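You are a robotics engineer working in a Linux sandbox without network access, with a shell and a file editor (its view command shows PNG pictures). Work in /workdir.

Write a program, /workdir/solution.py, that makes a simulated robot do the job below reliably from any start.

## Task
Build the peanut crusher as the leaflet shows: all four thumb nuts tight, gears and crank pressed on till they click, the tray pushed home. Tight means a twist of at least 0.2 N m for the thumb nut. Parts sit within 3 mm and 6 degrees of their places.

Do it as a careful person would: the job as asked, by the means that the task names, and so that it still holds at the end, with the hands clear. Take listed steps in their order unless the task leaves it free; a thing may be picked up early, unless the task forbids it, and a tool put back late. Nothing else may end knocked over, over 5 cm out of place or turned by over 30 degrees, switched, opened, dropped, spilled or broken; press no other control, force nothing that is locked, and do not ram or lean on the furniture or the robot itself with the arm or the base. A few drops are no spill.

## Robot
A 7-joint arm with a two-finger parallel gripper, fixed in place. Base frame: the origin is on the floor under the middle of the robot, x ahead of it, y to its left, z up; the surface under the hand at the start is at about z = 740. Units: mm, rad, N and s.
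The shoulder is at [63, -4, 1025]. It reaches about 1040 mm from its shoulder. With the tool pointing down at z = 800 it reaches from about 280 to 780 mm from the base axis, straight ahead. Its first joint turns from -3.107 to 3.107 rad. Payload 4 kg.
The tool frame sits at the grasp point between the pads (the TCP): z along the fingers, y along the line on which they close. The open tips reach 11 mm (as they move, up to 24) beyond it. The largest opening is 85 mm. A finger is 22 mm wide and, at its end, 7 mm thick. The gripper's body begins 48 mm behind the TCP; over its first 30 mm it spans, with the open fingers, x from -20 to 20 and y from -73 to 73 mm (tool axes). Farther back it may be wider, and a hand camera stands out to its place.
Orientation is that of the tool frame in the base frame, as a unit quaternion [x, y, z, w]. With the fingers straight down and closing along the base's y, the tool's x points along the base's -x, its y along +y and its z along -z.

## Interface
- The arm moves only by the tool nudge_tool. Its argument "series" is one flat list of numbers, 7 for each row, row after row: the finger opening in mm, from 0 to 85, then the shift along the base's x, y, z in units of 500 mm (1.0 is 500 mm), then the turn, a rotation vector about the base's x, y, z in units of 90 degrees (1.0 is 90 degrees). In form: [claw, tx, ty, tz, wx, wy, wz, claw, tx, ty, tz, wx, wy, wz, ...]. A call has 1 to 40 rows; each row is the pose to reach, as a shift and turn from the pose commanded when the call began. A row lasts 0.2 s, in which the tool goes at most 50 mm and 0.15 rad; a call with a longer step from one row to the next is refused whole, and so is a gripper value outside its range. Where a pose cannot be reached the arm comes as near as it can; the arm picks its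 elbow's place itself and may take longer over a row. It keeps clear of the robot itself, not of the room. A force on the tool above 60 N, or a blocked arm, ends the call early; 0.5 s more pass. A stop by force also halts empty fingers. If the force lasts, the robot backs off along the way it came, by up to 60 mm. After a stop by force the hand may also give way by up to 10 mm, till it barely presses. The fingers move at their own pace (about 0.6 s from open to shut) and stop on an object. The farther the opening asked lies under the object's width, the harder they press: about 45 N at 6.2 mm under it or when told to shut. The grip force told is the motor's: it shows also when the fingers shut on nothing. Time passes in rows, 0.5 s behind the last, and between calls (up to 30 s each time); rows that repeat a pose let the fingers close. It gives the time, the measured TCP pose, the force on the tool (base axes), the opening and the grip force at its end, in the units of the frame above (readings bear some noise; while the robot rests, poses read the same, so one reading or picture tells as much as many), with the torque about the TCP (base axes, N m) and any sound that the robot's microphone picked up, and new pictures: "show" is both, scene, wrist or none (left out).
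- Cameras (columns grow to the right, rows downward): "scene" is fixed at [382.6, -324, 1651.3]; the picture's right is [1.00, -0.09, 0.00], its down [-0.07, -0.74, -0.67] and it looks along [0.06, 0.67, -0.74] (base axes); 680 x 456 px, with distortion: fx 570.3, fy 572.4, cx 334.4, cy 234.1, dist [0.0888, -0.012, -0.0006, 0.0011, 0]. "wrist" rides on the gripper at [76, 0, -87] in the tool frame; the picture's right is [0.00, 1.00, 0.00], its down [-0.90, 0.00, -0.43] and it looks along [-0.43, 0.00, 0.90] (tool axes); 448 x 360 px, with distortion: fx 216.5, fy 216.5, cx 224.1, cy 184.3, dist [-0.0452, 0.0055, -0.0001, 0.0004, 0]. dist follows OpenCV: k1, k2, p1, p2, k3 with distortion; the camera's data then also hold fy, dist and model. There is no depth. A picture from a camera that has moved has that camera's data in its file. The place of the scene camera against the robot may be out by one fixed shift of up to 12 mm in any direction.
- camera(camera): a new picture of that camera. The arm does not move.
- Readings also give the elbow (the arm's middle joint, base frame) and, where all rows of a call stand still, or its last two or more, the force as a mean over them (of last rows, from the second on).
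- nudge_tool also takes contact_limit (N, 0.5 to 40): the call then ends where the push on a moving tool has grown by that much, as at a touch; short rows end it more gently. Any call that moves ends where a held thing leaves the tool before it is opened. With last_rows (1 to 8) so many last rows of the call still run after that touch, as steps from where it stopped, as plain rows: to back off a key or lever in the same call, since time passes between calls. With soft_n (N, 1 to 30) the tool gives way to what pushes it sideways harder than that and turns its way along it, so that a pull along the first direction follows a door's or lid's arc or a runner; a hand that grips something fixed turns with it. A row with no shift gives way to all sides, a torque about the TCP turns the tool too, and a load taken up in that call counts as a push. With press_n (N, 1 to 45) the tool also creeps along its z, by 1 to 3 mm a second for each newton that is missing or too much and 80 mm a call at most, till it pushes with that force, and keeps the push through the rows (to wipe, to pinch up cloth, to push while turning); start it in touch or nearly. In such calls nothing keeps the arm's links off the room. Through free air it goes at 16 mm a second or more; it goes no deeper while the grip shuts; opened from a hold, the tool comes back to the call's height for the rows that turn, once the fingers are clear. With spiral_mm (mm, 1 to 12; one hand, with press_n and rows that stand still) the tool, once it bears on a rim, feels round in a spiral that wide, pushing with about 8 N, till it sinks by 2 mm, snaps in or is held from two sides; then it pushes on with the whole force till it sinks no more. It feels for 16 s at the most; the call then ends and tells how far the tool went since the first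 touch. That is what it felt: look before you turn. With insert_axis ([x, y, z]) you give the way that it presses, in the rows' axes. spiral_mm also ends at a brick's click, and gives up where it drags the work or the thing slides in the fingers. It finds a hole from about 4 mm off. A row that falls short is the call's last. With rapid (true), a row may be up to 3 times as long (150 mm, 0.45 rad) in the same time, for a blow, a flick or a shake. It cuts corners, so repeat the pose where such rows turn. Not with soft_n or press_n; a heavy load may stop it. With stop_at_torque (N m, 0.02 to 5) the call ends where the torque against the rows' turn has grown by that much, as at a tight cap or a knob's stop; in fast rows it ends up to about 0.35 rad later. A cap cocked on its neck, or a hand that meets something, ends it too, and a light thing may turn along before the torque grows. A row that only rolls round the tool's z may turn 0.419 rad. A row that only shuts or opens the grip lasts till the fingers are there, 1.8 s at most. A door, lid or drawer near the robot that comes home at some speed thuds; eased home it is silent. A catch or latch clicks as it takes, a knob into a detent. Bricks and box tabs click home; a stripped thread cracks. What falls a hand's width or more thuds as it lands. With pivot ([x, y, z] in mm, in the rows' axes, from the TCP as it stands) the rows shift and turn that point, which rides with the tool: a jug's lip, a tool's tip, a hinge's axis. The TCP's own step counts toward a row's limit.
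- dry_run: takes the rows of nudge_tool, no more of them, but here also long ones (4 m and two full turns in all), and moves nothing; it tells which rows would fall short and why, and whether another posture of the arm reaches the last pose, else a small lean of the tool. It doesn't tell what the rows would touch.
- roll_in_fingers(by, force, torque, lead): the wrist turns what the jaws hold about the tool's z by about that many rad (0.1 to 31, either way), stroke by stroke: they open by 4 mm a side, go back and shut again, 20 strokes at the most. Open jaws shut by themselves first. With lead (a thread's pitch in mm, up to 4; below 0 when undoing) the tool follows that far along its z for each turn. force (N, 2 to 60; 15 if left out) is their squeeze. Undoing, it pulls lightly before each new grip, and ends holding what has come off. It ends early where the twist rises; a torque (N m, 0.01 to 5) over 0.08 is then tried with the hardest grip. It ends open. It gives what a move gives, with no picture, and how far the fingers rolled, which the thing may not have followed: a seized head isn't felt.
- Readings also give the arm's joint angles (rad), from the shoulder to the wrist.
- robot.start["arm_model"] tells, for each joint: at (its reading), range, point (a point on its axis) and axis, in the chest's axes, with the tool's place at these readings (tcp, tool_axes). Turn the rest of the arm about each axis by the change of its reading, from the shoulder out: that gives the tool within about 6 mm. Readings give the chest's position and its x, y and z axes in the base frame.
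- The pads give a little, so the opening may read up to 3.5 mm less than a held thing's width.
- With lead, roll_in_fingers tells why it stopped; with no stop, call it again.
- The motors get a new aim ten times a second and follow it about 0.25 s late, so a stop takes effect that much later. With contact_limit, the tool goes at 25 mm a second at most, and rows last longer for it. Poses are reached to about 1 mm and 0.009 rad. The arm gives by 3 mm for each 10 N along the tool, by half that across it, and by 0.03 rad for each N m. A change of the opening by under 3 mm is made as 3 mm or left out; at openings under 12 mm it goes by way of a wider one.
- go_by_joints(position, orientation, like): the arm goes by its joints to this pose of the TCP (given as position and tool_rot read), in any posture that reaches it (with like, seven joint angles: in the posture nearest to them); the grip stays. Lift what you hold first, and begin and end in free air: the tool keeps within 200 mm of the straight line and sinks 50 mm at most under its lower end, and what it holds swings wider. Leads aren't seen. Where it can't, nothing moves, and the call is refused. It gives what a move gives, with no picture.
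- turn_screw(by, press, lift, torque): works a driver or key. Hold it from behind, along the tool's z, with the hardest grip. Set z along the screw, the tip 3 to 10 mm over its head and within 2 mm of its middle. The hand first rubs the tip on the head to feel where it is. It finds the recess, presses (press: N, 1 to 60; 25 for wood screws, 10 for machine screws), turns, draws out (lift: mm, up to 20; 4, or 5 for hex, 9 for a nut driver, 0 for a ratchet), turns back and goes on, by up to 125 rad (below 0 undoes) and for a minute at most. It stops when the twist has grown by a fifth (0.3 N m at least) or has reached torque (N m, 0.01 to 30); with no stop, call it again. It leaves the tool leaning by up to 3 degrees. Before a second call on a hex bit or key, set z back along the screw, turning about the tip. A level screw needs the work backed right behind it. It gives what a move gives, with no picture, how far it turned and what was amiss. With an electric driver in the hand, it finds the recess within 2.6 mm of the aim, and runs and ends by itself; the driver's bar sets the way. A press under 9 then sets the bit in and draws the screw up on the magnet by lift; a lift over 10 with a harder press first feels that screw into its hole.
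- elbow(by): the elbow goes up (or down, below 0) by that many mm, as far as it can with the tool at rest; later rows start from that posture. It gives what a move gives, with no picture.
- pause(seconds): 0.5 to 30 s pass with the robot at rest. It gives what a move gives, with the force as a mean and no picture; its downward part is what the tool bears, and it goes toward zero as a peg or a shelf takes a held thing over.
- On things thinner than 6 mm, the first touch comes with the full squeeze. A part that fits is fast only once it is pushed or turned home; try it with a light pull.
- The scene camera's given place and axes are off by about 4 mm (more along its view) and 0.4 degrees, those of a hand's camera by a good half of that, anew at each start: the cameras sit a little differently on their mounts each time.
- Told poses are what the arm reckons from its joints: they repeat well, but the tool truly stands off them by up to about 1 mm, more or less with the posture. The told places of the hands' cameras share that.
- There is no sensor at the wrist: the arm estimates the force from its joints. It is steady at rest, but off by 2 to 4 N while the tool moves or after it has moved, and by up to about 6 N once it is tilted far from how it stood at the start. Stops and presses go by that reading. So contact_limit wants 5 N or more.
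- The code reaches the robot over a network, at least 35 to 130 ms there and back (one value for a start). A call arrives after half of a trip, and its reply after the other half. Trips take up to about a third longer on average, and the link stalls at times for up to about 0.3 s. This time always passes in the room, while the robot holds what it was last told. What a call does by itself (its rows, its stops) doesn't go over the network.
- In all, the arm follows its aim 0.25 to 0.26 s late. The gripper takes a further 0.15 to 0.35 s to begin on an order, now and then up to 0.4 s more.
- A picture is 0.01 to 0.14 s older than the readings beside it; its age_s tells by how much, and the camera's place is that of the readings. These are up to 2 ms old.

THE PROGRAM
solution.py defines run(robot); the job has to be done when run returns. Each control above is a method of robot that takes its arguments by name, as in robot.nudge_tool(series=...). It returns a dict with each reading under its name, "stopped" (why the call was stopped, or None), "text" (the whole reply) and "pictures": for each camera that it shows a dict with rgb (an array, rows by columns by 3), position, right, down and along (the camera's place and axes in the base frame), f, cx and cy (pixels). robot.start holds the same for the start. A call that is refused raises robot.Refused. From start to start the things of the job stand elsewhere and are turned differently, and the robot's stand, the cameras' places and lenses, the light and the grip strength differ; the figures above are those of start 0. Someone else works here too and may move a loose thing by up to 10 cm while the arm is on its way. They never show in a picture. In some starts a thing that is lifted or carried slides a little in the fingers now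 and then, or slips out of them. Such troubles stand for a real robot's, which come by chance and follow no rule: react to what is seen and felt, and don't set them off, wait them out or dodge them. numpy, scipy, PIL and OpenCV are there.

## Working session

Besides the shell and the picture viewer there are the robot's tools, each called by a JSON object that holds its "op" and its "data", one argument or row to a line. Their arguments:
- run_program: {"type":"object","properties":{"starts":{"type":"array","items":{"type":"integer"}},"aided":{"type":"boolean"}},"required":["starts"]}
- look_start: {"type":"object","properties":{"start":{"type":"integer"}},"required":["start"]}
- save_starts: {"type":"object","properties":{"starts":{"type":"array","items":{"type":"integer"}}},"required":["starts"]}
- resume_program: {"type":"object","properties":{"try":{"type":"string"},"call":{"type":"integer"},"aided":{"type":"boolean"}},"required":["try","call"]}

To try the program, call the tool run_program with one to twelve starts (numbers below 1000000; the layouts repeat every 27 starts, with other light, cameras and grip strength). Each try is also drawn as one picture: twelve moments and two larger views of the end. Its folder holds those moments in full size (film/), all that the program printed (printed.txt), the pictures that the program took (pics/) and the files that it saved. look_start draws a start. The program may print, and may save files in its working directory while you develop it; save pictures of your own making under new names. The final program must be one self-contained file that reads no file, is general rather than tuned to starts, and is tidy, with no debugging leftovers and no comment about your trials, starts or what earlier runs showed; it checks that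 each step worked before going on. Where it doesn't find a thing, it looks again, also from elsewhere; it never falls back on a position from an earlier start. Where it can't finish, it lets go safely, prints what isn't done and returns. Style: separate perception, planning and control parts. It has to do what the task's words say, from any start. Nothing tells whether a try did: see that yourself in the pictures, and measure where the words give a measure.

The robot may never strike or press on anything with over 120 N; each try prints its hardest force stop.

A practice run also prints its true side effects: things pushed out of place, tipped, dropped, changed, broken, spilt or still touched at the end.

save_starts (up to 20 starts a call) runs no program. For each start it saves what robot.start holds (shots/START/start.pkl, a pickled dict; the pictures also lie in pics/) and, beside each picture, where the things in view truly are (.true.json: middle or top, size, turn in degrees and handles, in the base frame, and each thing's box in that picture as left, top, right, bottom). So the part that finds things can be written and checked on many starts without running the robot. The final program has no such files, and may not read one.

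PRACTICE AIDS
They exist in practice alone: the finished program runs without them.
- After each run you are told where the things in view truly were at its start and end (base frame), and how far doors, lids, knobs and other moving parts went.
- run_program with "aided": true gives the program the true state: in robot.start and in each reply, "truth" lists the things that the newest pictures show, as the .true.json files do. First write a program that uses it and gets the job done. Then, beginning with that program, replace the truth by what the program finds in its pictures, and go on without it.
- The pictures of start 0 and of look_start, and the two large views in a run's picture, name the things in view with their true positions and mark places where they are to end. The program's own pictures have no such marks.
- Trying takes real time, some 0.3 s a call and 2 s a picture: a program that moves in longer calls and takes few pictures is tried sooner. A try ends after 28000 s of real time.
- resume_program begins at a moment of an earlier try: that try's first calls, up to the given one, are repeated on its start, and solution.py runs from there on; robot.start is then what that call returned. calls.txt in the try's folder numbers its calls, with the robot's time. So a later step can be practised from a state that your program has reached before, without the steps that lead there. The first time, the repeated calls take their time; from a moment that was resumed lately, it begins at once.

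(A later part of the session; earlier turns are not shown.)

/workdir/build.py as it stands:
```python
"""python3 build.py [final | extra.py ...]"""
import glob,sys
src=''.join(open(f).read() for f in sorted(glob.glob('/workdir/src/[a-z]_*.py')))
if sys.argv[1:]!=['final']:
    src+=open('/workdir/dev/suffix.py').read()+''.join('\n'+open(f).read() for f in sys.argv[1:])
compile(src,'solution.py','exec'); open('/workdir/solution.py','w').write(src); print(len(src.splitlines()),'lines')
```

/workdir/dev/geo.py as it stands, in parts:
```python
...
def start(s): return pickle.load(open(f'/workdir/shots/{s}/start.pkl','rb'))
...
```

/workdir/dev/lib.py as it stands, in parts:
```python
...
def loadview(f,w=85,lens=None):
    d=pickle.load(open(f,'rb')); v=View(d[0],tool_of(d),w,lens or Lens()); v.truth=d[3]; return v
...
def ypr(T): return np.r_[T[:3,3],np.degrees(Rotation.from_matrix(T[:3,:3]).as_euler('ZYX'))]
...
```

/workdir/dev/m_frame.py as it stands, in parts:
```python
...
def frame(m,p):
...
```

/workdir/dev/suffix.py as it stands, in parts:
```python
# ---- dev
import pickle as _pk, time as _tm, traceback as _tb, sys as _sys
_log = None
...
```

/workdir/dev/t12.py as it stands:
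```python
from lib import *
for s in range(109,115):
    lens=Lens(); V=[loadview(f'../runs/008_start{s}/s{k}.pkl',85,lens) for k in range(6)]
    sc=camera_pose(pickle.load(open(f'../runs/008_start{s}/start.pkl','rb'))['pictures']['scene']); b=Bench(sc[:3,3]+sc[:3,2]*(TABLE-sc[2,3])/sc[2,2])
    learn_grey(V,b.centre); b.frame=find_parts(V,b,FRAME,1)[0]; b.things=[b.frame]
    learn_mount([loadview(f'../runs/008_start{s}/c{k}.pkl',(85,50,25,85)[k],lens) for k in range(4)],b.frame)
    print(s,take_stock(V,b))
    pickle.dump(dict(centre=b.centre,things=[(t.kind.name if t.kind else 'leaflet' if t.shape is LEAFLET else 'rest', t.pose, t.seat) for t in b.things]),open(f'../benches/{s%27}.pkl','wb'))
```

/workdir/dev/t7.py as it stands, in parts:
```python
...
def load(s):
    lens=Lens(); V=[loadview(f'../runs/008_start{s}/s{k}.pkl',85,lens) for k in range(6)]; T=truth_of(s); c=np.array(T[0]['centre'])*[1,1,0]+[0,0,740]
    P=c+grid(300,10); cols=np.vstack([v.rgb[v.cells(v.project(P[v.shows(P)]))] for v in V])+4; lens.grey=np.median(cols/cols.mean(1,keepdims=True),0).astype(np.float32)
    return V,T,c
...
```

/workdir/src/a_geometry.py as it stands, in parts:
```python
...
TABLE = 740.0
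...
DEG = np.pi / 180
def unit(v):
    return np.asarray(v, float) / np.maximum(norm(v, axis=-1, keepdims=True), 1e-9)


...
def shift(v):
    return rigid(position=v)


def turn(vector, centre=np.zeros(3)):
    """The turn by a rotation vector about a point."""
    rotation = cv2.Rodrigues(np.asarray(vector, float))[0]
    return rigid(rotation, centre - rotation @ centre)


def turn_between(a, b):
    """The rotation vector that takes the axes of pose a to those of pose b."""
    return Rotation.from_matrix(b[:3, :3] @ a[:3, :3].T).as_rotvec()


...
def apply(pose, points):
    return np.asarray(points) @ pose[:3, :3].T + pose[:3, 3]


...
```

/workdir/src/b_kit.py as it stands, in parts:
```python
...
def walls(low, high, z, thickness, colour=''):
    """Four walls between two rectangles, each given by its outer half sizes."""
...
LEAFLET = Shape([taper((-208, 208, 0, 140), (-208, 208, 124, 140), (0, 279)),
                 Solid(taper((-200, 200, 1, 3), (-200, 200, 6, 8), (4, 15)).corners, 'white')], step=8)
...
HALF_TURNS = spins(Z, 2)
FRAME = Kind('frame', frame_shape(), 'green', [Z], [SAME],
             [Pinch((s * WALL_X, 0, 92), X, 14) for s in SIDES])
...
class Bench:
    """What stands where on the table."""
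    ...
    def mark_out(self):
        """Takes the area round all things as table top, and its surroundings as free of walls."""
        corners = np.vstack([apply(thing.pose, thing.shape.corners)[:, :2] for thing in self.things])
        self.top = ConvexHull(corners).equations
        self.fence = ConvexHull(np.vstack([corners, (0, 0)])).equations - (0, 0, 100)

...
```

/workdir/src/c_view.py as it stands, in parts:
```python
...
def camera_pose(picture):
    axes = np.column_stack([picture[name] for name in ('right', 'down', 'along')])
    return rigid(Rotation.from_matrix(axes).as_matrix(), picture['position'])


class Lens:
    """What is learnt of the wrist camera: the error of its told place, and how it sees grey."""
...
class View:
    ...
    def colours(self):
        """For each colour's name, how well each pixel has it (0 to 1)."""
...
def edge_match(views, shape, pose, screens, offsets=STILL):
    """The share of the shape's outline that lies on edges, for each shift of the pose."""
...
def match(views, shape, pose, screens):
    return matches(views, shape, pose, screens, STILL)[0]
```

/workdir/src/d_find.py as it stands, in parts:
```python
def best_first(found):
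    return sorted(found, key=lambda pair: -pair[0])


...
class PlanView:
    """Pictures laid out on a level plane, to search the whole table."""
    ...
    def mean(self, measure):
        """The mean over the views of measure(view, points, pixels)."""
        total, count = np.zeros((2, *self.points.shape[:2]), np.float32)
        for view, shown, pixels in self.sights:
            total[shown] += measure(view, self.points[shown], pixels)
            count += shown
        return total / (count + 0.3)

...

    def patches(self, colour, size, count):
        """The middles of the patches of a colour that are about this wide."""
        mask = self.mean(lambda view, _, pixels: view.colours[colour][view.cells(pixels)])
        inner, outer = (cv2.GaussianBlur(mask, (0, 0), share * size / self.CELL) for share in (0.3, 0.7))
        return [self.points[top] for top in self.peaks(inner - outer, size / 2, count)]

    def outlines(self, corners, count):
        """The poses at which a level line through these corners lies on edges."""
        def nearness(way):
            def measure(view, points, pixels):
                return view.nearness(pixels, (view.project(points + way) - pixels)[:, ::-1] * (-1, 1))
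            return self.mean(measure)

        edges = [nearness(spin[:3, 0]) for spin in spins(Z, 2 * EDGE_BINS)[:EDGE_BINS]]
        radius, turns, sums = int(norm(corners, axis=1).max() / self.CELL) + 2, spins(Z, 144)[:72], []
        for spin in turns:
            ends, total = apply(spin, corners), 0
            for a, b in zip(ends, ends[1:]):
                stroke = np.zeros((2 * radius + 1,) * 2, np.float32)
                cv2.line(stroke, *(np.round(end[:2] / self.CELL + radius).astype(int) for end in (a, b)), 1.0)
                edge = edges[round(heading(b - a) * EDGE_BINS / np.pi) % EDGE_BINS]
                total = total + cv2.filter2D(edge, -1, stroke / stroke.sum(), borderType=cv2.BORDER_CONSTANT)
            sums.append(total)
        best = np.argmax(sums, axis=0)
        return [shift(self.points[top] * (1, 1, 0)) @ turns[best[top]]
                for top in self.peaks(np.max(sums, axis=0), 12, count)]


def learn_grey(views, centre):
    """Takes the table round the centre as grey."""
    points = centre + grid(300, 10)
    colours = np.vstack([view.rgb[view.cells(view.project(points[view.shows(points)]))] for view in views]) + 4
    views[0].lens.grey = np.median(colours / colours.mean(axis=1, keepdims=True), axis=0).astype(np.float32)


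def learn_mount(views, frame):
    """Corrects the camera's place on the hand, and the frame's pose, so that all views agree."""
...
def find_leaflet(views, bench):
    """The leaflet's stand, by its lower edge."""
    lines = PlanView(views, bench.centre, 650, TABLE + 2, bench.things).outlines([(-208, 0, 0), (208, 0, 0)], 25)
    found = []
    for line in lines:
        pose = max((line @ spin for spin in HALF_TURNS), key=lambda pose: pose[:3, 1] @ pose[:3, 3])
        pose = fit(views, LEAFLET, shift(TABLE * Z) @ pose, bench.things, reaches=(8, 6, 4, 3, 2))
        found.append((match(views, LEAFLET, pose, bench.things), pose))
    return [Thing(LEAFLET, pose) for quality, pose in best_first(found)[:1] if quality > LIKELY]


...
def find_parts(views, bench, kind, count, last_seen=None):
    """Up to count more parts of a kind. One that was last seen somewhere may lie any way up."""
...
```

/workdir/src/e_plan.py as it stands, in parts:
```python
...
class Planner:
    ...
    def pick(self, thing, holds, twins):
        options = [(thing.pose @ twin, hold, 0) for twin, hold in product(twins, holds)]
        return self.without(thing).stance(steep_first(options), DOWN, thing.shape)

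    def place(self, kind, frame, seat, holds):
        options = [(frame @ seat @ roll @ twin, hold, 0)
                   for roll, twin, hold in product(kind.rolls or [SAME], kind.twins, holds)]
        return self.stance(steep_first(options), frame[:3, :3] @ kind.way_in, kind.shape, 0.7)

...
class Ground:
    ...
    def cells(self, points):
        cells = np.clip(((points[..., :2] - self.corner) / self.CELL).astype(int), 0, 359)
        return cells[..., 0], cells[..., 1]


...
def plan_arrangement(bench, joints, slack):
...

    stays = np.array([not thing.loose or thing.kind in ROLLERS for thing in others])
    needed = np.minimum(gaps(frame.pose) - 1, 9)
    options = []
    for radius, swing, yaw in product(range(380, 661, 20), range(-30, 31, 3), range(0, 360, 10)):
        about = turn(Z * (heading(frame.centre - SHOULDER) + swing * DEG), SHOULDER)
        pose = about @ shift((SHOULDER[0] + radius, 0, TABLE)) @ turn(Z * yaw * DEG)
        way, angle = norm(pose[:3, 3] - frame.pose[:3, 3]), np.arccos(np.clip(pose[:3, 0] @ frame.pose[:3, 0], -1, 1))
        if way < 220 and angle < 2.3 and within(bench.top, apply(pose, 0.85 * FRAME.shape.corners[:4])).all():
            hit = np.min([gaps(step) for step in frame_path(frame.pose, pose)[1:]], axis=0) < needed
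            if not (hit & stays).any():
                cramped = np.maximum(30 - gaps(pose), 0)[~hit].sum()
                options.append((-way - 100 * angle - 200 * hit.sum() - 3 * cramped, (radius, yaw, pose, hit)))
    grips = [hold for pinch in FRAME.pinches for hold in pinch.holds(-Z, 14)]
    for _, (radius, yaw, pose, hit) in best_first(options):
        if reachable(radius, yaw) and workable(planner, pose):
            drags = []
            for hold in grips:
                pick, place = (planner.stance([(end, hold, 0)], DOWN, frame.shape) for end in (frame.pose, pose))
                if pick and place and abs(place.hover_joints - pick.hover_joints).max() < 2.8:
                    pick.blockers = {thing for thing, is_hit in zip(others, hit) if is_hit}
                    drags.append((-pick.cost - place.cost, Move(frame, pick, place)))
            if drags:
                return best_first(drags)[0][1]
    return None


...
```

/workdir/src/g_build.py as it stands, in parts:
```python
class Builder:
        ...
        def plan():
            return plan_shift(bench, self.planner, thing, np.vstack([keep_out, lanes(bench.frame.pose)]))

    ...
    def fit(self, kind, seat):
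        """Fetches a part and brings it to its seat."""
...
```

View /tmp/v.png

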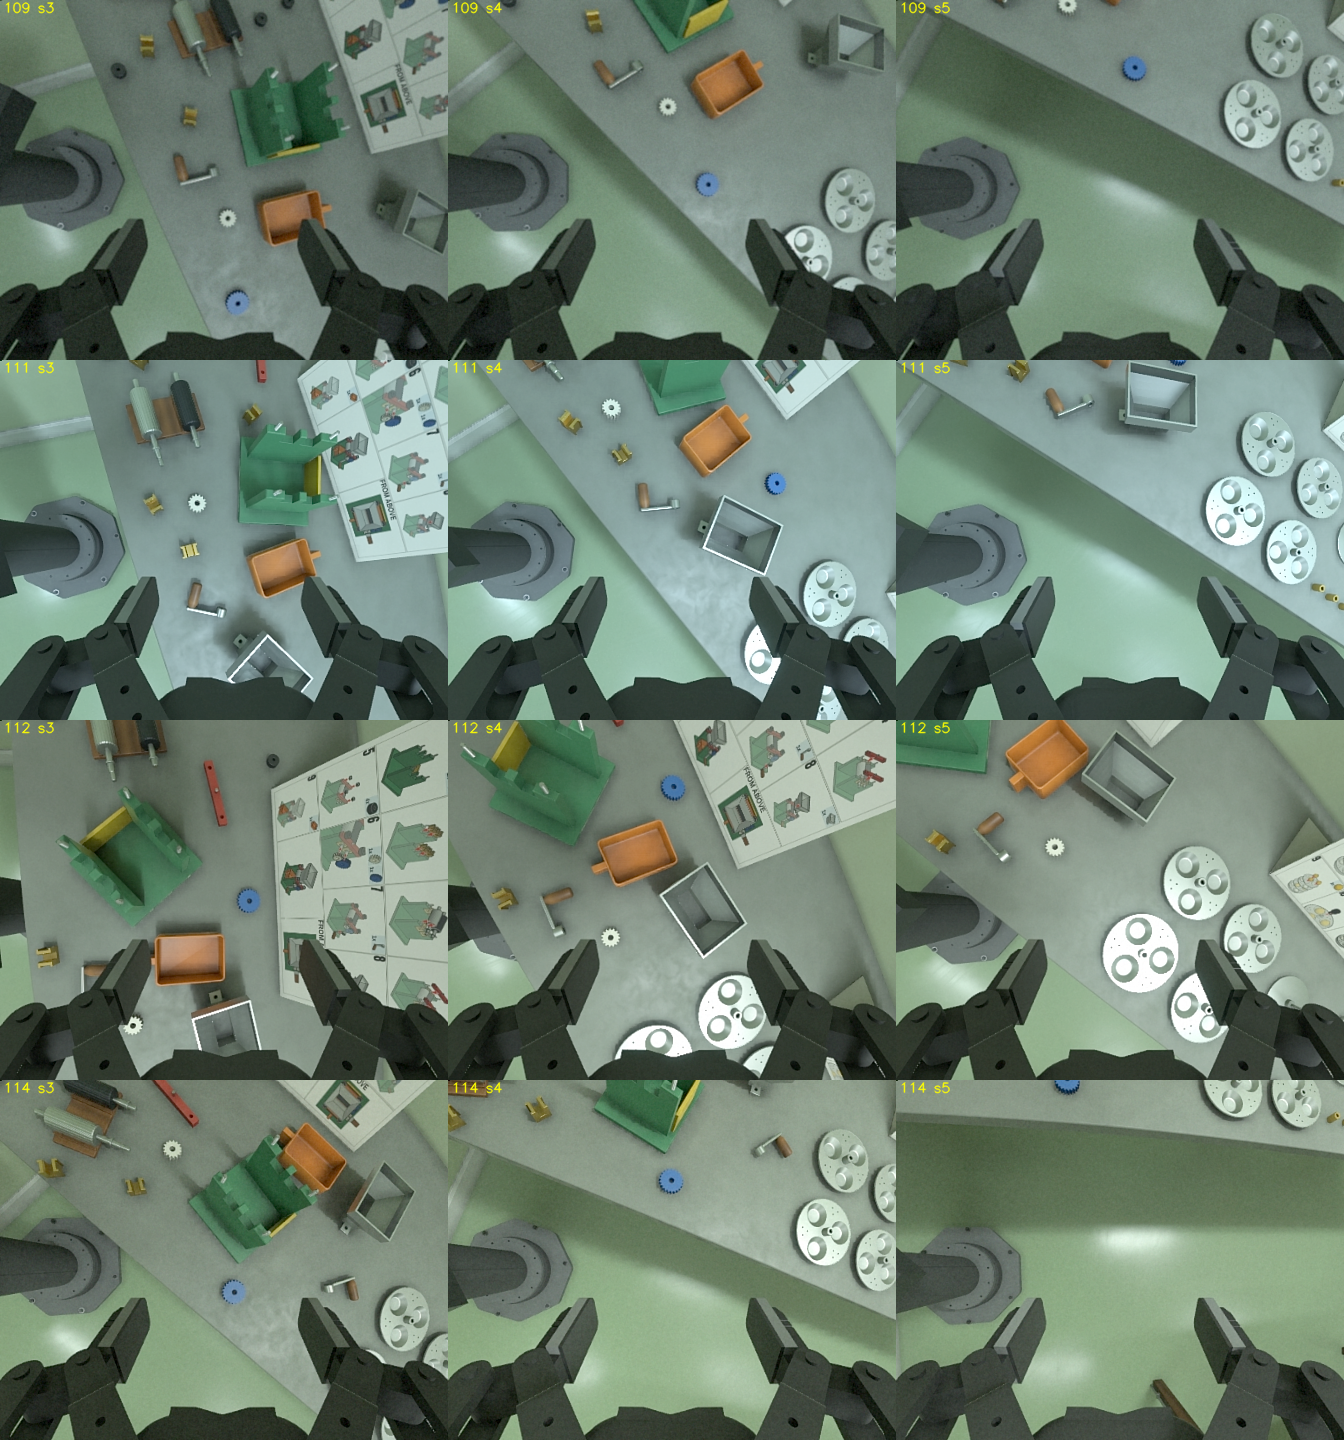

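```bash
cd /workdir/dev && cat > t14.py <<'EOF'
from lib import *
ims=[]
for s in map(int,sys.argv[1:]):
    lens=Lens(); V=[loadview(f'../runs/008_start{s}/s{k}.pkl',85,lens) for k in range(6)]
    sc=camera_pose(pickle.load(open(f'../runs/008_start{s}/start.pkl','rb'))['pictures']['scene']); b=Bench(sc[:3,3]+sc[:3,2]*(TABLE-sc[2,3])/sc[2,2])
    learn_grey(V,b.centre); b.frame=find_parts(V,b,FRAME,1)[0]; b.things=[b.frame]
    for it in range(2):
        lines = PlanView(V, b.centre, 650, TABLE + 2, b.things).outlines([(-208, 0, 0), (208, 0, 0)], 25); found=[]
        for k,line in enumerate(lines):
            pose = max((line @ spin for spin in HALF_TURNS), key=lambda pose: pose[:3, 1] @ pose[:3, 3])
            pose = fit(V, LEAFLET, shift(TABLE * Z) @ pose, b.things, reaches=(8, 6, 4, 3, 2))
            found.append((match(V, LEAFLET, pose, b.things), (k,pose)))
        print(s,[(round(float(q),2),k,ypr(p)[[0,1,3]].round().tolist(),round(float(edge_match(V,LEAFLET,p,b.things)[0]),2)) for q,(k,p) in best_first(found)[:4]])
        if it==0: learn_mount([loadview(f'../runs/008_start{s}/c{k}.pkl',(85,50,25,85)[k],lens) for k in range(4)],b.frame)
EOF
python3 t14.py 112 111 110
```

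```text
112 [(0.7, 16, [702.0, -34.0, -92.0], 0.7), (0.01, 18, [249.0, 410.0, -90.0], 0.18), (0.01, 22, [249.0, 390.0, -90.0], 0.17), (0.01, 7, [646.0, 695.0, -0.0], 0.37)]
112 [(0.01, 23, [703.0, 698.0, 0.0], 0.34), (0.01, 21, [695.0, 698.0, 0.0], 0.35), (0.01, 8, [526.0, 698.0, 0.0], 0.42), (0.01, 13, [470.0, 698.0, 0.0], 0.48)]
111 [(0.65, 14, [841.0, -57.0, -85.0], 0.65), (0.35, 24, [843.0, -83.0, -85.0], 0.35), (0.05, 18, [1095.0, 405.0, -90.0], 0.47), (0.05, 22, [1095.0, 405.0, -90.0], 0.46)]
111 [(0.55, 14, [843.0, -64.0, -85.0], 0.55), (0.35, 15, [840.0, -32.0, -85.0], 0.35), (0.32, 23, [847.0, -112.0, -85.0], 0.36), (0.04, 18, [1099.0, 405.0, -90.0], 0.46)]
110 [(0.64, 5, [803.0, 350.0, -45.0], 0.64), (0.08, 20, [940.0, -158.0, -57.0], 0.22), (0.06, 12, [899.0, 570.0, -137.0], 0.4), (0.06, 11, [864.0, 538.0, -137.0], 0.21)]
110 [(0.65, 4, [804.0, 351.0, -45.0], 0.65), (0.11, 14, [787.0, 647.0, -128.0], 0.3), (0.08, 13, [891.0, 563.0, -137.0], 0.44), (0.05, 12, [849.0, 523.0, -137.0], 0.19)]
```

```bash
cd /workdir && cat > dev/ed.py <<'EOF'
import glob
def sub(a,b,n=1):
    F=[f for f in sorted(glob.glob('/workdir/src/*.py')) if a in open(f).read()]
    assert len(F)==1,(F,a); s=open(F[0]).read(); assert n!=1 or s.count(a)==1,('several',a); open(F[0],'w').write(s.replace(a,b))
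def cut(a,b,new):
    """replace from the start of a up to the start of b"""
    F=[f for f in sorted(glob.glob('/workdir/src/*.py')) if a in open(f).read()]
    assert len(F)==1,(F,a); s=open(F[0]).read(); i=s.index(a); j=s.index(b,i+1) if b else len(s); open(F[0],'w').write(s[:i]+new+s[j:])
EOF
cd dev && python3 - <<'EOF'
from ed import *
sub('''    def patches(self, colour, size, count):
        """The middles of the patches of a colour that are about this wide."""
        mask = self.mean(lambda view, _, pixels: view.colours[colour][view.cells(pixels)])
''','''    def mask(self, colour):
        return self.mean(lambda view, _, pixels: view.colours[colour][view.cells(pixels)])

    def patches(self, colour, size, count):
        """The middles of the patches of a colour that are about this wide."""
        mask = self.mask(colour)
''')
sub('def outlines(self, corners, count):','def outlines(self, corners, count, weight=1):')
sub('edges = [nearness(spin[:3, 0]) for','edges = [weight * nearness(spin[:3, 0]) for')
cut('''    lines = PlanView(views, bench.centre, 650, TABLE + 2''','''        found.append((match(views, LEAFLET''','''    plan, found = PlanView(views, bench.centre, 650, TABLE + 2, bench.things), []
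    for line in plan.outlines([(-208, 0, 0), (208, 0, 0)], 20, maximum_filter(plan.mask('white'), 7)):
        pose = max((shift(TABLE * Z) @ line @ spin for spin in HALF_TURNS), key=lambda pose: pose[:3, 1] @ pose[:3, 3])
        slides = np.outer(np.arange(-60, 61, 3), pose[:3, 0])
        pose = shift(slides[edge_match(views, LEAFLET, pose, bench.things, slides).argmax()]) @ pose
        pose = fit(views, LEAFLET, pose, bench.things, reaches=(8, 6, 4, 3, 2))
''')
sub('''        self.fence = ConvexHull(np.vstack([corners, (0, 0)])).equations - (0, 0, 100)''',
'''        beside = apply(turn(-75 * DEG * Z), 550 * unit(self.centre * (1, 1, 0)))[:2]
        self.fence = ConvexHull(np.vstack([corners, (0, 0), beside])).equations - (0, 0, 100)''')
sub('"""Takes the area round all things as table top, and its surroundings as free of walls."""','"""Takes the area round all things as table top; it, and the floor before it, are free of walls."""')
EOF
cat > t14.py <<'EOF'
from lib import *
for s in map(int,sys.argv[1:]):
    lens=Lens(); V=[loadview(f'../runs/008_start{s}/s{k}.pkl',85,lens) for k in range(6)]
    sc=camera_pose(pickle.load(open(f'../runs/008_start{s}/start.pkl','rb'))['pictures']['scene']); b=Bench(sc[:3,3]+sc[:3,2]*(TABLE-sc[2,3])/sc[2,2])
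    learn_grey(V,b.centre); b.frame=find_parts(V,b,FRAME,1)[0]; b.things=[b.frame]
    for it in range(2):
        L=find_leaflet(V,b); print(s,[(ypr(l.pose),match(V,LEAFLET,l.pose,b.things)) for l in L])
        if it==0: learn_mount([loadview(f'../runs/008_start{s}/c{k}.pkl',(85,50,25,85)[k],lens) for k in range(4)],b.frame)
EOF
python3 t14.py 109 110 111 & python3 t14.py 112 113 114; wait; python3 t12.py
```

```text
112 [(array([701.59, -34.79, 740.5 , -92.54,  -0.23,  -0.09]), np.float64(0.7042153839459413))]
112 [(array([702.95, -34.19, 740.85, -92.45,  -0.18,  -0.05]), np.float64(0.694880538100396))]
113 [(array([790.26, 271.15, 740.42, -36.3 ,  -0.3 ,  -0.1 ]), np.float64(0.5846622776095355))]
113 [(array([799.91, 271.03, 740.52, -35.59,   0.12,  -0.13]), np.float64(0.558034923156177))]
114 [(array([738.93, 347.82, 741.43, -38.72,  -0.69,  -0.12]), np.float64(0.6640839676306646))]
114 [(array([742.59, 349.2 , 741.11, -38.49,  -0.64,  -0.2 ]), np.float64(0.6362306417539257))]
109 [(array([702.18, 553.65, 740.6 , -46.13,   0.01,  -0.03]), np.float64(0.5596390831886223))]
109 [(array([703.09, 557.12, 740.11, -46.16,   0.06,  -0.03]), np.float64(0.6000290442941039))]
110 [(array([803.33, 350.37, 741.01, -45.23,  -0.37,  -0.16]), np.float64(0.634689997851388))]
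110 [(array([803.86, 351.43, 740.66, -45.25,  -0.36,  -0.11]), np.float64(0.6541422088493064))]
111 [(array([840.73, -57.07, 740.65, -85.41,   0.05,  -0.08]), np.float64(0.6477204402770972))]
111 [(array([841.85, -59.25, 740.91, -85.42,  -0.22,  -0.03]), np.float64(0.6443254721615932))]
109 True
110 True
111 True
112 True
113 True
114 True
```

```bash
cd /workdir/dev && python3 - <<'EOF'
from ed import *
sub("if way < 220 and angle < 2.3 and within","if way < 240 and within")
sub("abs(place.hover_joints - pick.hover_joints).max() < 2.8","abs(place.hover_joints[6] - pick.hover_joints[6] - twist) < 1.5")
sub("            drags = []\n","            drags, twist = [], turn_between(frame.pose, pose)[2]\n")
EOF
(for s in 1 2 3; do python3 m1.py $s; done & for s in 4 5 6; do python3 m1.py $s; done; wait) 2>&1 | cut -c1-300
```

```text
<string>:27: UserWarning: Gimbal lock detected. Setting third angle to zero since it is not possible to uniquely determine all angles.
/workdir/dev/m1.py:34: UserWarning: Gimbal lock detected. Setting third angle to zero since it is not possible to uniquely determine all angles.
  for h in H: hits.append((why,h.kind.name if h.kind else 'fixed')); _L('   HIT',why,_d(h),_ypr(T))
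The peanut crusher is built.
1 t 1200 calls 438 cpu 27 aside 4 drag 1 refused 0 short 0 {('rows', 'frame'): 2, ('rows', 'clamp bar'): 2, ('rows', 'long silver roller'): 2, ('rows', 'bearing block'): 2, ('rows', 'short black roller'): 1, ('rows', 'small white gear'): 1}
<string>:27: UserWarning: Gimbal lock detected. Setting third angle to zero since it is not possible to uniquely determine all angles.
/workdir/dev/m1.py:34: UserWarning: Gimbal lock detected. Setting third angle to zero since it is not possible to uniquely determine all angles.
  for h in H: hits.append((why,h.kind.name if h.kind else 'fixed')); _L('   HIT',why,_d(h),_ypr(T))
The peanut crusher is built.
4 t 1130 calls 381 cpu 38 aside 1 drag 1 refused 0 short 0 {('rows', 'clamp bar'): 2, ('rows', 'long silver roller'): 2, ('rows', 'bearing block'): 2, ('rows', 'short black roller'): 1, ('rows', 'small white gear'): 1, ('rows', 'large blue gear'): 1}
<string>:27: UserWarning: Gimbal lock detected. Setting third angle to zero since it is not possible to uniquely determine all angles.
/workdir/dev/m1.py:34: UserWarning: Gimbal lock detected. Setting third angle to zero since it is not possible to uniquely determine all angles.
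  for h in H: hits.append((why,h.kind.name if h.kind else 'fixed')); _L('   HIT',why,_d(h),_ypr(T))
<string>:27: UserWarning: Gimbal lock detected. Setting third angle to zero since it is not possible to uniquely determine all angles.
/workdir/dev/m1.py:34: UserWarning: Gimbal lock detected. Setting third angle to zero since it is not possible to uniquely determine all angles.
  for h in H: hits.append((why,h.kind.name if h.kind else 'fixed')); _L('   HIT',why,_d(h),_ypr(T))
The peanut crusher is built.
5 t 1114 calls 364 cpu 39 aside 0 drag 1 refused 0 short 0 {('rows', 'clamp bar'): 14, ('rows', 'bearing block'): 2, ('rows', 'long silver roller'): 2, ('rows', 'frame'): 1, ('rows', 'short black roller'): 1, ('rows', 'small white gear'): 1}
The peanut crusher is built.
2 t 1153 calls 400 cpu 50 aside 2 drag 1 refused 0 short 0 {('rows', 'bearing block'): 2, ('rows', 'clamp bar'): 2, ('rows', 'frame'): 2, ('rows', 'long silver roller'): 2, ('rows', 'short black roller'): 1, ('rows', 'small white gear'): 1}
<string>:27: UserWarning: Gimbal lock detected. Setting third angle to zero since it is not possible to uniquely determine all angles.
The peanut crusher is built.
6 t 1129 calls 371 cpu 10 aside 2 drag 0 refused 0 short 0 {('rows', 'fence'): 4, ('joints', 'fence'): 10, ('rows', 'frame'): 2, ('rows', 'clamp bar'): 2, ('rows', 'long silver roller'): 2, ('rows', 'bearing block'): 2, ('rows', 'short black roller'): 1, ('rows', 'small white gear'): 1}
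<string>:27: UserWarning: Gimbal lock detected. Setting third angle to zero since it is not possible to uniquely determine all angles.
/workdir/dev/m1.py:34: UserWarning: Gimbal lock detected. Setting third angle to zero since it is not possible to uniquely determine all angles.
  for h in H: hits.append((why,h.kind.name if h.kind else 'fixed')); _L('   HIT',why,_d(h),_ypr(T))
The peanut crusher is built.
3 t 1224 calls 452 cpu 27 aside 5 drag 1 refused 0 short 0 {('rows', 'bearing block'): 2, ('rows', 'clamp bar'): 2, ('rows', 'long silver roller'): 2, ('joints', 'fence'): 41, ('rows', 'catch tray'): 1, ('rows', 'frame'): 1, ('rows', 'short black roller'): 1, ('rows', 'small white gear'): 1, ('rows'
```

```bash
cd /workdir/dev && sed -i 's/^import pickle as _pk, time/import warnings; warnings.simplefilter("ignore", UserWarning)\nimport pickle as _pk, time/' suffix.py && grep -n -B3 -A1 HIT /tmp/mock/5/log.txt | cut -c1-210 | awk 'NR<=64'
```

```text
256-  #190 t400 5r o17 d[0.0, -0.0, -14.0] err[-0.0, -0.1, -0.1] {'contact_limit': 6} p[505.0, 213.2, 889.0] F[] w24.4 q[0.5, 0.6, 0.1, 1.6, -0.0, 1.0, 0.3]
257-  > tighten St([505.0, 213.3, 892.1, 42.9, 0.0, 180.0] q[0.4, 0.6, 0.0, 1.5, 0.0, 1.0, 0.3] o42 c0.1 b[]) [50.5, -48.0, 124.0, 0.0, 0.0, 0.0]
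258-   #191 t570 roll_in_fingers {'by': 31, 'lead': 1.1, 'torque': 0.3} p[505.0, 213.2, 884.5] F[] w36 q[0.5, 0.6, 0.1, 1.6, -0.0, 1.0, 0.3] STOP the twist rose to the torque
259:   HIT rows clamp bar@[553.0, 211.5, 852.0, -92.1, 0.0, 0.0] [505.0, 213.2, 884.5, 42.9, 0.0, 180.0]
260:   HIT rows clamp bar@[553.0, 211.5, 852.0, -92.1, 0.0, 0.0] [505.0, 213.2, 884.5, 42.9, 0.0, 180.0]
261:   HIT rows clamp bar@[553.0, 211.5, 852.0, -92.1, 0.0, 0.0] [505.0, 213.2, 884.5, 42.9, 0.0, 180.0]
262:   HIT rows clamp bar@[553.0, 211.5, 852.0, -92.1, 0.0, 0.0] [505.0, 213.2, 884.5, 42.9, 0.0, 180.0]
263-   #192 t571 4r o42 d[0.0, 0.0, 0.0] err[0.0, 0.0, 0.0]  p[505.0, 213.2, 884.5] F[] w42.4 q[0.5, 0.6, 0.1, 1.6, -0.0, 1.0, 0.3]
--
283-  #206 t588 5r o17 d[-0.0, -0.0, -13.9] err[0.0, -0.1, 0.0] {'contact_limit': 6} p[604.7, 310.6, 889.2] F[] w24.4 q[0.6, 0.9, 0.2, 1.0, -0.1, 1.3, 0.6]
284-  > tighten St([604.7, 310.7, 892.1, 57.9, 0.0, 180.0] q[0.5, 0.9, 0.0, 0.9, 0.0, 1.3, 0.5] o42 c0.1 b[]) [-50.5, 48.0, 124.0, 0.0, 0.0, 0.0]
285-   #207 t758 roll_in_fingers {'by': 31, 'lead': 1.1, 'torque': 0.3} p[604.6, 310.6, 884.7] F[] w36 q[0.6, 0.9, 0.2, 1.0, -0.1, 1.3, 0.6] STOP the twist rose to the torque
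286:   HIT rows clamp bar@[556.7, 312.4, 852.0, -92.1, 0.0, 0.0] [604.6, 310.6, 884.7, 57.9, 0.0, 180.0]
287:   HIT rows clamp bar@[556.7, 312.4, 852.0, -92.1, 0.0, 0.0] [604.6, 310.6, 884.7, 57.9, 0.0, 180.0]
288:   HIT rows clamp bar@[556.7, 312.4, 852.0, -92.1, 0.0, 0.0] [604.6, 310.6, 884.7, 57.9, 0.0, 180.0]
289:   HIT rows clamp bar@[556.7, 312.4, 852.0, -92.1, 0.0, 0.0] [604.6, 310.6, 884.7, 57.9, 0.0, 180.0]
290-   #208 t759 4r o42 d[0.0, 0.0, 0.0] err[0.0, 0.0, 0.0]  p[604.6, 310.6, 884.7] F[] w42.4 q[0.6, 0.9, 0.2, 1.0, -0.1, 1.3, 0.6]
--
311-  #223 t775 5r o17 d[-0.1, 0.0, -14.0] err[-0.0, -0.0, -0.0] {'contact_limit': 6} p[508.7, 314.2, 889.1] F[] w24.4 q[0.6, 0.7, 0.1, 1.4, -0.0, 1.1, 0.7]
312-  > tighten St([508.7, 314.2, 892.1, 72.9, 0.0, 180.0] q[0.6, 0.7, 0.0, 1.3, 0.0, 1.1, 0.7] o42 c0.1 b[]) [-50.5, -48.0, 124.0, 0.0, 0.0, 0.0]
313-   #224 t945 roll_in_fingers {'by': 31, 'lead': 1.1, 'torque': 0.3} p[508.7, 314.2, 884.6] F[] w36 q[0.6, 0.7, 0.1, 1.4, -0.0, 1.1, 0.7] STOP the twist rose to the torque
314:   HIT rows clamp bar@[556.7, 312.4, 852.0, -92.1, 0.0, 0.0] [508.7, 314.2, 884.6, 72.9, 0.0, 180.0]
315:   HIT rows clamp bar@[556.7, 312.4, 852.0, -92.1, 0.0, 0.0] [508.7, 314.2, 884.6, 72.9, 0.0, 180.0]
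316:   HIT rows clamp bar@[556.7, 312.4, 852.0, -92.1, 0.0, 0.0] [508.7, 314.2, 884.6, 72.9, 0.0, 180.0]
317:   HIT rows clamp bar@[556.7, 312.4, 852.0, -92.1, 0.0, 0.0] [508.7, 314.2, 884.6, 72.9, 0.0, 180.0]
318-   #225 t947 4r o42 d[0.0, 0.0, 0.0] err[0.0, 0.0, 0.0]  p[508.7, 314.2, 884.6] F[] w42.4 q[0.6, 0.7, 0.1, 1.4, -0.0, 1.1, 0.7]
--
351- #252 t976 4r o15 d[2.3, 62.0, 0.0] err[0.0, 0.0, 0.0]  p[532.0, 148.8, 841.0] F[] w15.0 q[-0.5, 1.3, -0.3, 1.6, -1.1, 1.4, 0.7]
352- #253 t978 6r o15 d[0.6, 18.0, 0.0] err[-0.0, -0.1, 0.0] {'contact_limit': 6} p[532.6, 166.7, 841.0] F[] w15.0 q[-0.5, 1.3, -0.3, 1.6, -1.1, 1.4, 0.7]
353- #254 t979 2r o15 d[-0.5, -14.0, 0.0] err[0.0, -0.0, 0.0]  p[532.1, 152.7, 841.0] F[] w15.0 q[-0.5, 1.3, -0.3, 1.6, -1.1, 1.4, 0.7]
354:   HIT rows bearing block@[534.3, 212.2, 828.0, -92.1, 0.0, 0.0] [533.1, 180.7, 841.0, -2.1, 30.0, -90.0]
355:   HIT rows clamp bar@[553.0, 211.5, 852.0, -92.1, 0.0, 0.0] [533.1, 180.7, 841.0, -2.1, 30.0, -90.0]
356:   HIT rows long silver roller@[536.2, 262.7, 841.0, -92.1, 0.0, 0.0] [533.1, 180.7, 841.0, -2.1, 30.0, -90.0]
357- #255 t980 3r o15 d[0.0, 0.0, 0.0] err[0.0, 0.0, 0.0] {'rapid': False} p[532.1, 152.7, 841.0] F[] w15.0 q[-0.5, 1.3, -0.3, 1.6, -1.1, 1.4, 0.7] HEARD snap
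--
389- #282 t1008 4r o15 d[2.3, 62.0, 0.0] err[-0.1, 0.0, 0.0]  p[569.3, 147.4, 841.0] F[] w15.0 q[-0.5, 1.3, -0.3, 1.4, -1.1, 1.5, 0.6]
390- #283 t1010 6r o15 d[0.7, 18.0, 0.0] err[-0.0, 0.0, 0.0] {'contact_limit': 6} p[570.0, 165.4, 841.0] F[] w15.0 q[-0.4, 1.3, -0.3, 1.5, -1.2, 1.5, 0.6]
391- #284 t1011 2r o15 d[-0.5, -14.0, 0.0] err[0.0, -0.0, 0.0]  p[569.5, 151.4, 841.0] F[] w15.0 q[-0.5, 1.3, -0.3, 1.5, -1.1, 1.5, 0.6]
392:   HIT rows clamp bar@[553.0, 211.5, 852.0, -92.1, 0.0, 0.0] [570.5, 179.4, 841.0, -2.1, 30.0, -90.0]
393:   HIT rows frame@[554.9, 262.0, 740.0, -92.1, 0.0, 0.0] [570.5, 179.4, 841.0, -2.1, 30.0, -90.0]
394:   HIT rows short black roller@[573.5, 261.3, 841.0, -92.1, 0.0, 0.0] [570.5, 179.4, 841.0, -2.1, 30.0, -90.0]
395:   HIT rows bearing block@[571.7, 210.8, 828.0, -92.1, 0.0, 0.0] [570.5, 179.4, 841.0, -2.1, 30.0, -90.0]
396- #285 t1012 3r o15 d[0.0, 0.0, 0.0] err[0.0, 0.0, 0.0] {'rapid': False} p[569.5, 151.4, 841.0] F[] w15.0 q[-0.5, 1.3, -0.3, 1.5, -1.1, 1.5, 0.6] HEARD snap
--
430- #314 t1044 4r o9 d[2.3, 61.9, 0.0] err[-0.0, 0.1, 0.0]  p[531.3, 131.3, 841.0] F[] w9.0 q[-0.6, 1.3, -0.3, 1.6, -1.1, 1.4, -1.7]
431- #315 t1046 6r o9 d[0.7, 17.9, 0.0] err[-0.0, -0.0, 0.0] {'contact_limit': 6} p[532.0, 149.2, 841.0] F[] w9.0 q[-0.5, 1.3, -0.3, 1.6, -1.1, 1.4, -1.7]
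432- #316 t1047 2r o9 d[-0.5, -14.0, 0.0] err[0.0, -0.0, 0.0]  p[531.5, 135.2, 841.0] F[] w9.0 q[-0.6, 1.3, -0.3, 1.6, -1.1, 1.4, -1.7]
433:   HIT rows long silver roller@[536.2, 262.7, 841.0, -92.1, 0.0, 0.0] [532.5, 163.2, 841.0, 177.9, 15.0, 90.0]
434:   HIT rows small white gear@[533.5, 190.2, 841.0, -92.1, 90.0, 0.0] [532.5, 163.2, 841.0, 177.9, 15.0, 90.0]
435- #317 t1048 3r o9 d[0.0, 0.0, 0.0] err[0.0, 0.0, 0.0] {'rapid': False} p[531.5, 135.2, 841.0] F[] w9.0 q[-0.6, 1.3, -0.3, 1.6, -1.1, 1.4, -1.7] HEARD snap
```

```bash
cd /workdir && python3 build.py
```

```text
1967 lines
```

{"op": "run_program", "data": {
  "starts": [113,114,115,116,117],
  "aided": true
}}

```text
start 113: the program ran to its end; ended at 926 s after 366 calls; force stops 0; side effects: none; picture: runs/024_start113/film.png
truly, at the start (base frame, mm): crusher frame middle [565.0, 267.0, 805.0], turned 38.0 degrees; bearing block middle [210.0, 243.0, 752.0], turned 76.0 degrees; bearing block middle [237.0, 300.0, 752.0], turned -85.0 degrees; bearing block middle [401.0, 198.0, 752.0], turned -10.0 degrees; bearing block middle [149.0, 390.0, 752.0], turned 29.0 degrees; long silver roller middle [315.0, 329.0, 765.0], turned -145.0 degrees; short black roller middle [369.0, 378.0, 765.0], turned -145.0 degrees; clamp bar middle [269.0, 512.0, 751.0], turned -42.0 degrees; clamp bar middle [424.0, 468.0, 751.0], turned 2.0 degrees; hopper middle [813.0, -3.0, 780.0], turned 175.0 degrees; catch tray middle [717.0, 150.0, 760.0], turned -39.0 degrees; thumb nut middle [135.0, 535.0, 747.0], turned 85.0 degrees; thumb nut middle [241.0, 590.0, 747.0], turned -161.0 degrees; thumb nut middle [489.0, 550.0, 747.0], turned -94.0 degrees; thumb nut middle [577.0, 436.0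, 747.0], turned 127.0 degrees; small white gear middle [297.0, 219.0, 746.0], turned -130.0 degrees
truly, at the end (base frame, mm): crusher frame middle [563.0, 252.0, 805.0], turned -91.0 degrees; bearing block middle [544.0, 202.0, 840.0], turned -91.0 degrees; bearing block middle [581.0, 201.0, 840.0], turned -91.0 degrees; long silver roller middle [544.0, 237.0, 841.0], turned -1.0 degrees; short black roller middle [582.0, 243.0, 841.0], turned 179.0 degrees; clamp bar middle [562.0, 201.0, 863.0], turned -90.0 degrees; clamp bar middle [563.0, 303.0, 863.0], turned -91.0 degrees; hopper middle [813.0, -3.0, 780.0], turned 175.0 degrees; catch tray middle [717.0, 150.0, 760.0], turned -39.0 degrees; thumb nut middle [135.0, 535.0, 747.0], turned 85.0 degrees; thumb nut middle [610.0, 201.0, 871.0], turned 127.0 degrees; thumb nut middle [489.0, 550.0, 747.0], turned -94.0 degrees; thumb nut middle [514.0, 202.0, 877.0], turned 87.0 degrees; small white gear middle [297.0, 219.0, 746.0], turned -130.0 degrees; large blue gear middle [559.0, -27.0, 746.0], turned 168.0 degrees; crank middle [721.0, -143.0, 750.0], turned 78.0 degrees
Trying again: the frame is not where it was.
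Trying again: the frame is not where it was.
Trying again: the thumb nut was missed.
Trying again: the frame is not where it was.
Trying again: the thumb nut is not where it was.
Stopped: can't find a thumb nut. Not fitted: thumb nut, small white gear, large blue gear, crank, hopper, catch tray.

start 114: the program ran to its end; ended at 798 s after 253 calls; force stops 0; side effects: none; picture: runs/024_start114/film.png
truly, at the start (base frame, mm): crusher frame middle [643.0, 85.0, 805.0], turned -143.0 degrees; bearing block middle [306.0, 148.0, 752.0], turned 97.0 degrees; bearing block middle [387.0, 401.0, 752.0], turned 0.0 degrees; bearing block middle [442.0, 118.0, 752.0], turned -80.0 degrees; bearing block middle [209.0, 310.0, 752.0], turned -105.0 degrees; long silver roller middle [364.0, 207.0, 765.0], turned -113.0 degrees; short black roller middle [384.0, 276.0, 765.0], turned -113.0 degrees; clamp bar middle [512.0, 291.0, 751.0], turned -140.0 degrees; clamp bar middle [409.0, 554.0, 751.0], turned -112.0 degrees; hopper middle [900.0, 81.0, 780.0], turned -127.0 degrees; catch tray middle [773.0, 186.0, 760.0], turned -129.0 degrees; thumb nut middle [476.0, 411.0, 747.0], turned -62.0 degrees; thumb nut middle [294.0, 443.0, 747.0], turned -123.0 degrees; thumb nut middle [306.0, 387.0, 747.0], turned -63.0 degrees; thumb nut middle [330.0, 477.0, 747.0], turned 1.0 degrees; small white gear middle [506.0, 189.0, 746.0], turned -166.0 degrees
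truly, at the end (base frame, mm): crusher frame middle [643.0, 85.0, 805.0], turned -143.0 degrees; bearing block middle [672.0, 130.0, 840.0], turned 38.0 degrees; bearing block middle [614.0, 40.0, 840.0], turned 37.0 degrees; bearing block middle [592.0, 69.0, 840.0], turned -142.0 degrees; bearing block middle [695.0, 100.0, 840.0], turned -143.0 degrees; long silver roller middle [620.0, 89.0, 841.0], turned -52.0 degrees; short black roller middle [649.0, 65.0, 841.0], turned 127.0 degrees; clamp bar middle [603.0, 55.0, 863.0], turned -143.0 degrees; clamp bar middle [684.0, 116.0, 863.0], turned -143.0 degrees; hopper middle [900.0, 81.0, 780.0], turned -127.0 degrees; catch tray middle [773.0, 186.0, 760.0], turned -129.0 degrees; thumb nut middle [633.0, 16.0, 871.0], turned 12.0 degrees; thumb nut middle [294.0, 443.0, 747.0], turned -123.0 degrees; thumb nut middle [306.0, 387.0, 747.0], turned -63.0 degrees; thumb nut middle [575.0, 93.0, 871.0], turned -72.0 degrees; small white gear middle [506.0, 189.0, 746.0], turned -166.0 degrees
Trying again: a part slipped out of the fingers.
Trying again: the frame is not where it was.
Stopped: there is no room to work on the frame. Not fitted: thumb nut, small white gear, large blue gear, crank, hopper, catch tray.

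start 115: the program ran to its end; ended at 427 s after 210 calls; force stops 3, the hardest at 68 N; side effects: none; picture: runs/024_start115/film.png
truly, at the start (base frame, mm): crusher frame middle [665.0, 187.0, 805.0], turned -49.0 degrees; bearing block middle [529.0, 98.0, 752.0], turned 57.0 degrees; bearing block middle [503.0, 56.0, 752.0], turned 102.0 degrees; bearing block middle [410.0, 401.0, 752.0], turned 107.0 degrees; bearing block middle [469.0, 135.0, 752.0], turned 178.0 degrees; long silver roller middle [466.0, 266.0, 765.0], turned -139.0 degrees; short black roller middle [515.0, 320.0, 765.0], turned -139.0 degrees; clamp bar middle [581.0, 407.0, 751.0], turned 177.0 degrees; clamp bar middle [502.0, 558.0, 751.0], turned 67.0 degrees; hopper middle [897.0, -88.0, 780.0], turned -146.0 degrees; catch tray middle [862.0, 106.0, 760.0], turned -48.0 degrees; thumb nut middle [420.0, 174.0, 747.0], turned -146.0 degrees; thumb nut middle [650.0, 357.0, 747.0], turned -155.0 degrees; thumb nut middle [235.0, 399.0, 747.0], turned -152.0 degrees; thumb nut middle [312.0, 462.0, 747.0], turned 41.0 degrees; small white gear middle [736.0, -41.0, 746.0], turned -53.0 degrees
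truly, at the end (base frame, mm): crusher frame middle [631.0, 193.0, 805.0], turned -113.0 degrees; bearing block middle [742.0, 260.0, 755.0], turned 112.0 degrees; bearing block middle [594.0, 154.0, 840.0], turned 67.0 degrees; bearing block middle [628.0, 139.0, 840.0], turned 68.0 degrees; bearing block middle [668.0, 231.0, 840.0], turned -113.0 degrees; long silver roller middle [466.0, 266.0, 765.0], turned -139.0 degrees; short black roller middle [515.0, 320.0, 765.0], turned -139.0 degrees; clamp bar middle [581.0, 407.0, 751.0], turned 177.0 degrees; clamp bar middle [502.0, 558.0, 751.0], turned 67.0 degrees; hopper middle [897.0, -88.0, 780.0], turned -146.0 degrees; catch tray middle [862.0, 106.0, 760.0], turned -48.0 degrees; thumb nut middle [420.0, 174.0, 747.0], turned -146.0 degrees; thumb nut middle [650.0, 357.0, 747.0], turned -155.0 degrees; thumb nut middle [235.0, 399.0, 747.0], turned -152.0 degrees; thumb nut middle [312.0, 462.0, 747.0], turned 41.0 degrees; small white gear middle [736.0, -41.0, 746.0], turned -53.0 degrees
Trying again: the frame is not where it was.
Trying again: the bearing block was missed.
Trying again: the frame is not where it was.
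Trying again: the arm did not get through.
Trying again: the arm did not get through.
Trying again: the arm did not get through.
Trying again: the arm did not get through.
Trying again: the arm did not get through.
Stopped: a step failed again and again. Not fitted: bearing block, short black roller, long silver roller, clamp bar, thumb nut, small white gear, large blue gear, crank, hopper, catch tray.

start 116: the program ran to its end; ended at 773 s after 312 calls; force stops 0; side effects: none; picture: runs/024_start116/film.png
truly, at the start (base frame, mm): crusher frame middle [575.0, 250.0, 805.0], turned -45.0 degrees; bearing block middle [402.0, 162.0, 752.0], turned -62.0 degrees; bearing block middle [461.0, 199.0, 752.0], turned 27.0 degrees; bearing block middle [464.0, 126.0, 752.0], turned 118.0 degrees; bearing block middle [486.0, 536.0, 752.0], turned 57.0 degrees; long silver roller middle [336.0, 305.0, 765.0], turned -142.0 degrees; short black roller middle [388.0, 356.0, 765.0], turned -142.0 degrees; clamp bar middle [211.0, 535.0, 751.0], turned -7.0 degrees; clamp bar middle [598.0, 397.0, 751.0], turned -119.0 degrees; hopper middle [951.0, 120.0, 780.0], turned -107.0 degrees; catch tray middle [722.0, 132.0, 760.0], turned 9.0 degrees; thumb nut middle [277.0, 260.0, 747.0], turned 157.0 degrees; thumb nut middle [336.0, 603.0, 747.0], turned -29.0 degrees; thumb nut middle [430.0, 467.0, 747.0], turned 59.0 degrees; thumb nut middle [259.0, 434.0, 747.0], turned -61.0 degrees; small white gear middle [573.0, 41.0, 746.0], turned 138.0 degrees
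truly, at the end (base frame, mm): crusher frame middle [592.0, 249.0, 805.0], turned -87.0 degrees; bearing block middle [575.0, 198.0, 840.0], turned 93.0 degrees; bearing block middle [612.0, 200.0, 840.0], turned 92.0 degrees; long silver roller middle [573.0, 231.0, 841.0], turned 3.0 degrees; short black roller middle [611.0, 243.0, 841.0], turned -178.0 degrees; clamp bar middle [593.0, 199.0, 863.0], turned -87.0 degrees; clamp bar middle [589.0, 299.0, 863.0], turned -87.0 degrees; hopper middle [951.0, 120.0, 780.0], turned -107.0 degrees; catch tray middle [255.0, 551.0, 760.0], turned 71.0 degrees; thumb nut middle [336.0, 603.0, 747.0], turned -29.0 degrees; thumb nut middle [642.0, 201.0, 871.0], turned -139.0 degrees; thumb nut middle [259.0, 434.0, 747.0], turned -61.0 degrees; small white gear middle [573.0, 41.0, 746.0], turned 138.0 degrees; large blue gear middle [545.0, 108.0, 746.0], turned -113.0 degrees; crank middle [806.0, -16.0, 750.0], turned -139.0 degrees
Trying again: the frame is not where it was.
Trying again: the frame is not where it was.
Trying again: the thumb nut did not take on its stud.
Stopped: can't find a thumb nut. Not fitted: thumb nut, small white gear, large blue gear, crank, hopper, catch tray.

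start 117: the program ran to its end; ended at 442 s after 234 calls; force stops 0; side effects: none; picture: runs/024_start117/film.png
truly, at the start (base frame, mm): crusher frame middle [528.0, 240.0, 805.0], turned 95.0 degrees; bearing block middle [375.0, 430.0, 752.0], turned -154.0 degrees; bearing block middle [615.0, 440.0, 752.0], turned 177.0 degrees; bearing block middle [338.0, 226.0, 752.0], turned -85.0 degrees; bearing block middle [339.0, 538.0, 752.0], turned -24.0 degrees; long silver roller middle [463.0, 430.0, 765.0], turned 180.0 degrees; short black roller middle [535.0, 438.0, 765.0], turned 180.0 degrees; clamp bar middle [548.0, 658.0, 751.0], turned 68.0 degrees; clamp bar middle [399.0, 197.0, 751.0], turned 173.0 degrees; hopper middle [485.0, -127.0, 780.0], turned 18.0 degrees; catch tray middle [497.0, 34.0, 760.0], turned 108.0 degrees; thumb nut middle [685.0, 498.0, 747.0], turned 167.0 degrees; thumb nut middle [665.0, 295.0, 747.0], turned -50.0 degrees; thumb nut middle [477.0, 565.0, 747.0], turned -34.0 degrees; thumb nut middle [391.0, 605.0, 747.0], turned 159.0 degrees; small white gear middle [631.0, 70.0, 746.0], turned 61.0 degrees
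truly, at the end (base frame, mm): crusher frame middle [583.0, 197.0, 805.0], turned -128.0 degrees; bearing block middle [567.0, 146.0, 840.0], turned -128.0 degrees; bearing block middle [600.0, 248.0, 840.0], turned -128.0 degrees; bearing block middle [629.0, 226.0, 840.0], turned -128.0 degrees; bearing block middle [538.0, 168.0, 840.0], turned -128.0 degrees; long silver roller middle [558.0, 195.0, 841.0], turned -38.0 degrees; short black roller middle [593.0, 179.0, 841.0], turned 142.0 degrees; clamp bar middle [605.0, 679.0, 751.0], turned 59.0 degrees; clamp bar middle [554.0, 157.0, 863.0], turned -127.0 degrees; hopper middle [485.0, -127.0, 780.0], turned 18.0 degrees; catch tray middle [509.0, 15.0, 760.0], turned 94.0 degrees; thumb nut middle [685.0, 498.0, 747.0], turned 167.0 degrees; thumb nut middle [477.0, 565.0, 747.0], turned -34.0 degrees; thumb nut middle [391.0, 605.0, 747.0], turned 159.0 degrees; small white gear middle [631.0, 70.0, 746.0], turned 61.0 degrees; large blue gear middle [713.0, -105.0, 746.0], turned 32.0 degrees
Trying again: the frame is not where it was.
Trying again: the clamp bar is not where it was.
Trying again: the clamp bar was missed.
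Stopped: can't get hold of a clamp bar. Not fitted: clamp bar, thumb nut, small white gear, large blue gear, crank, hopper, catch tray.
```

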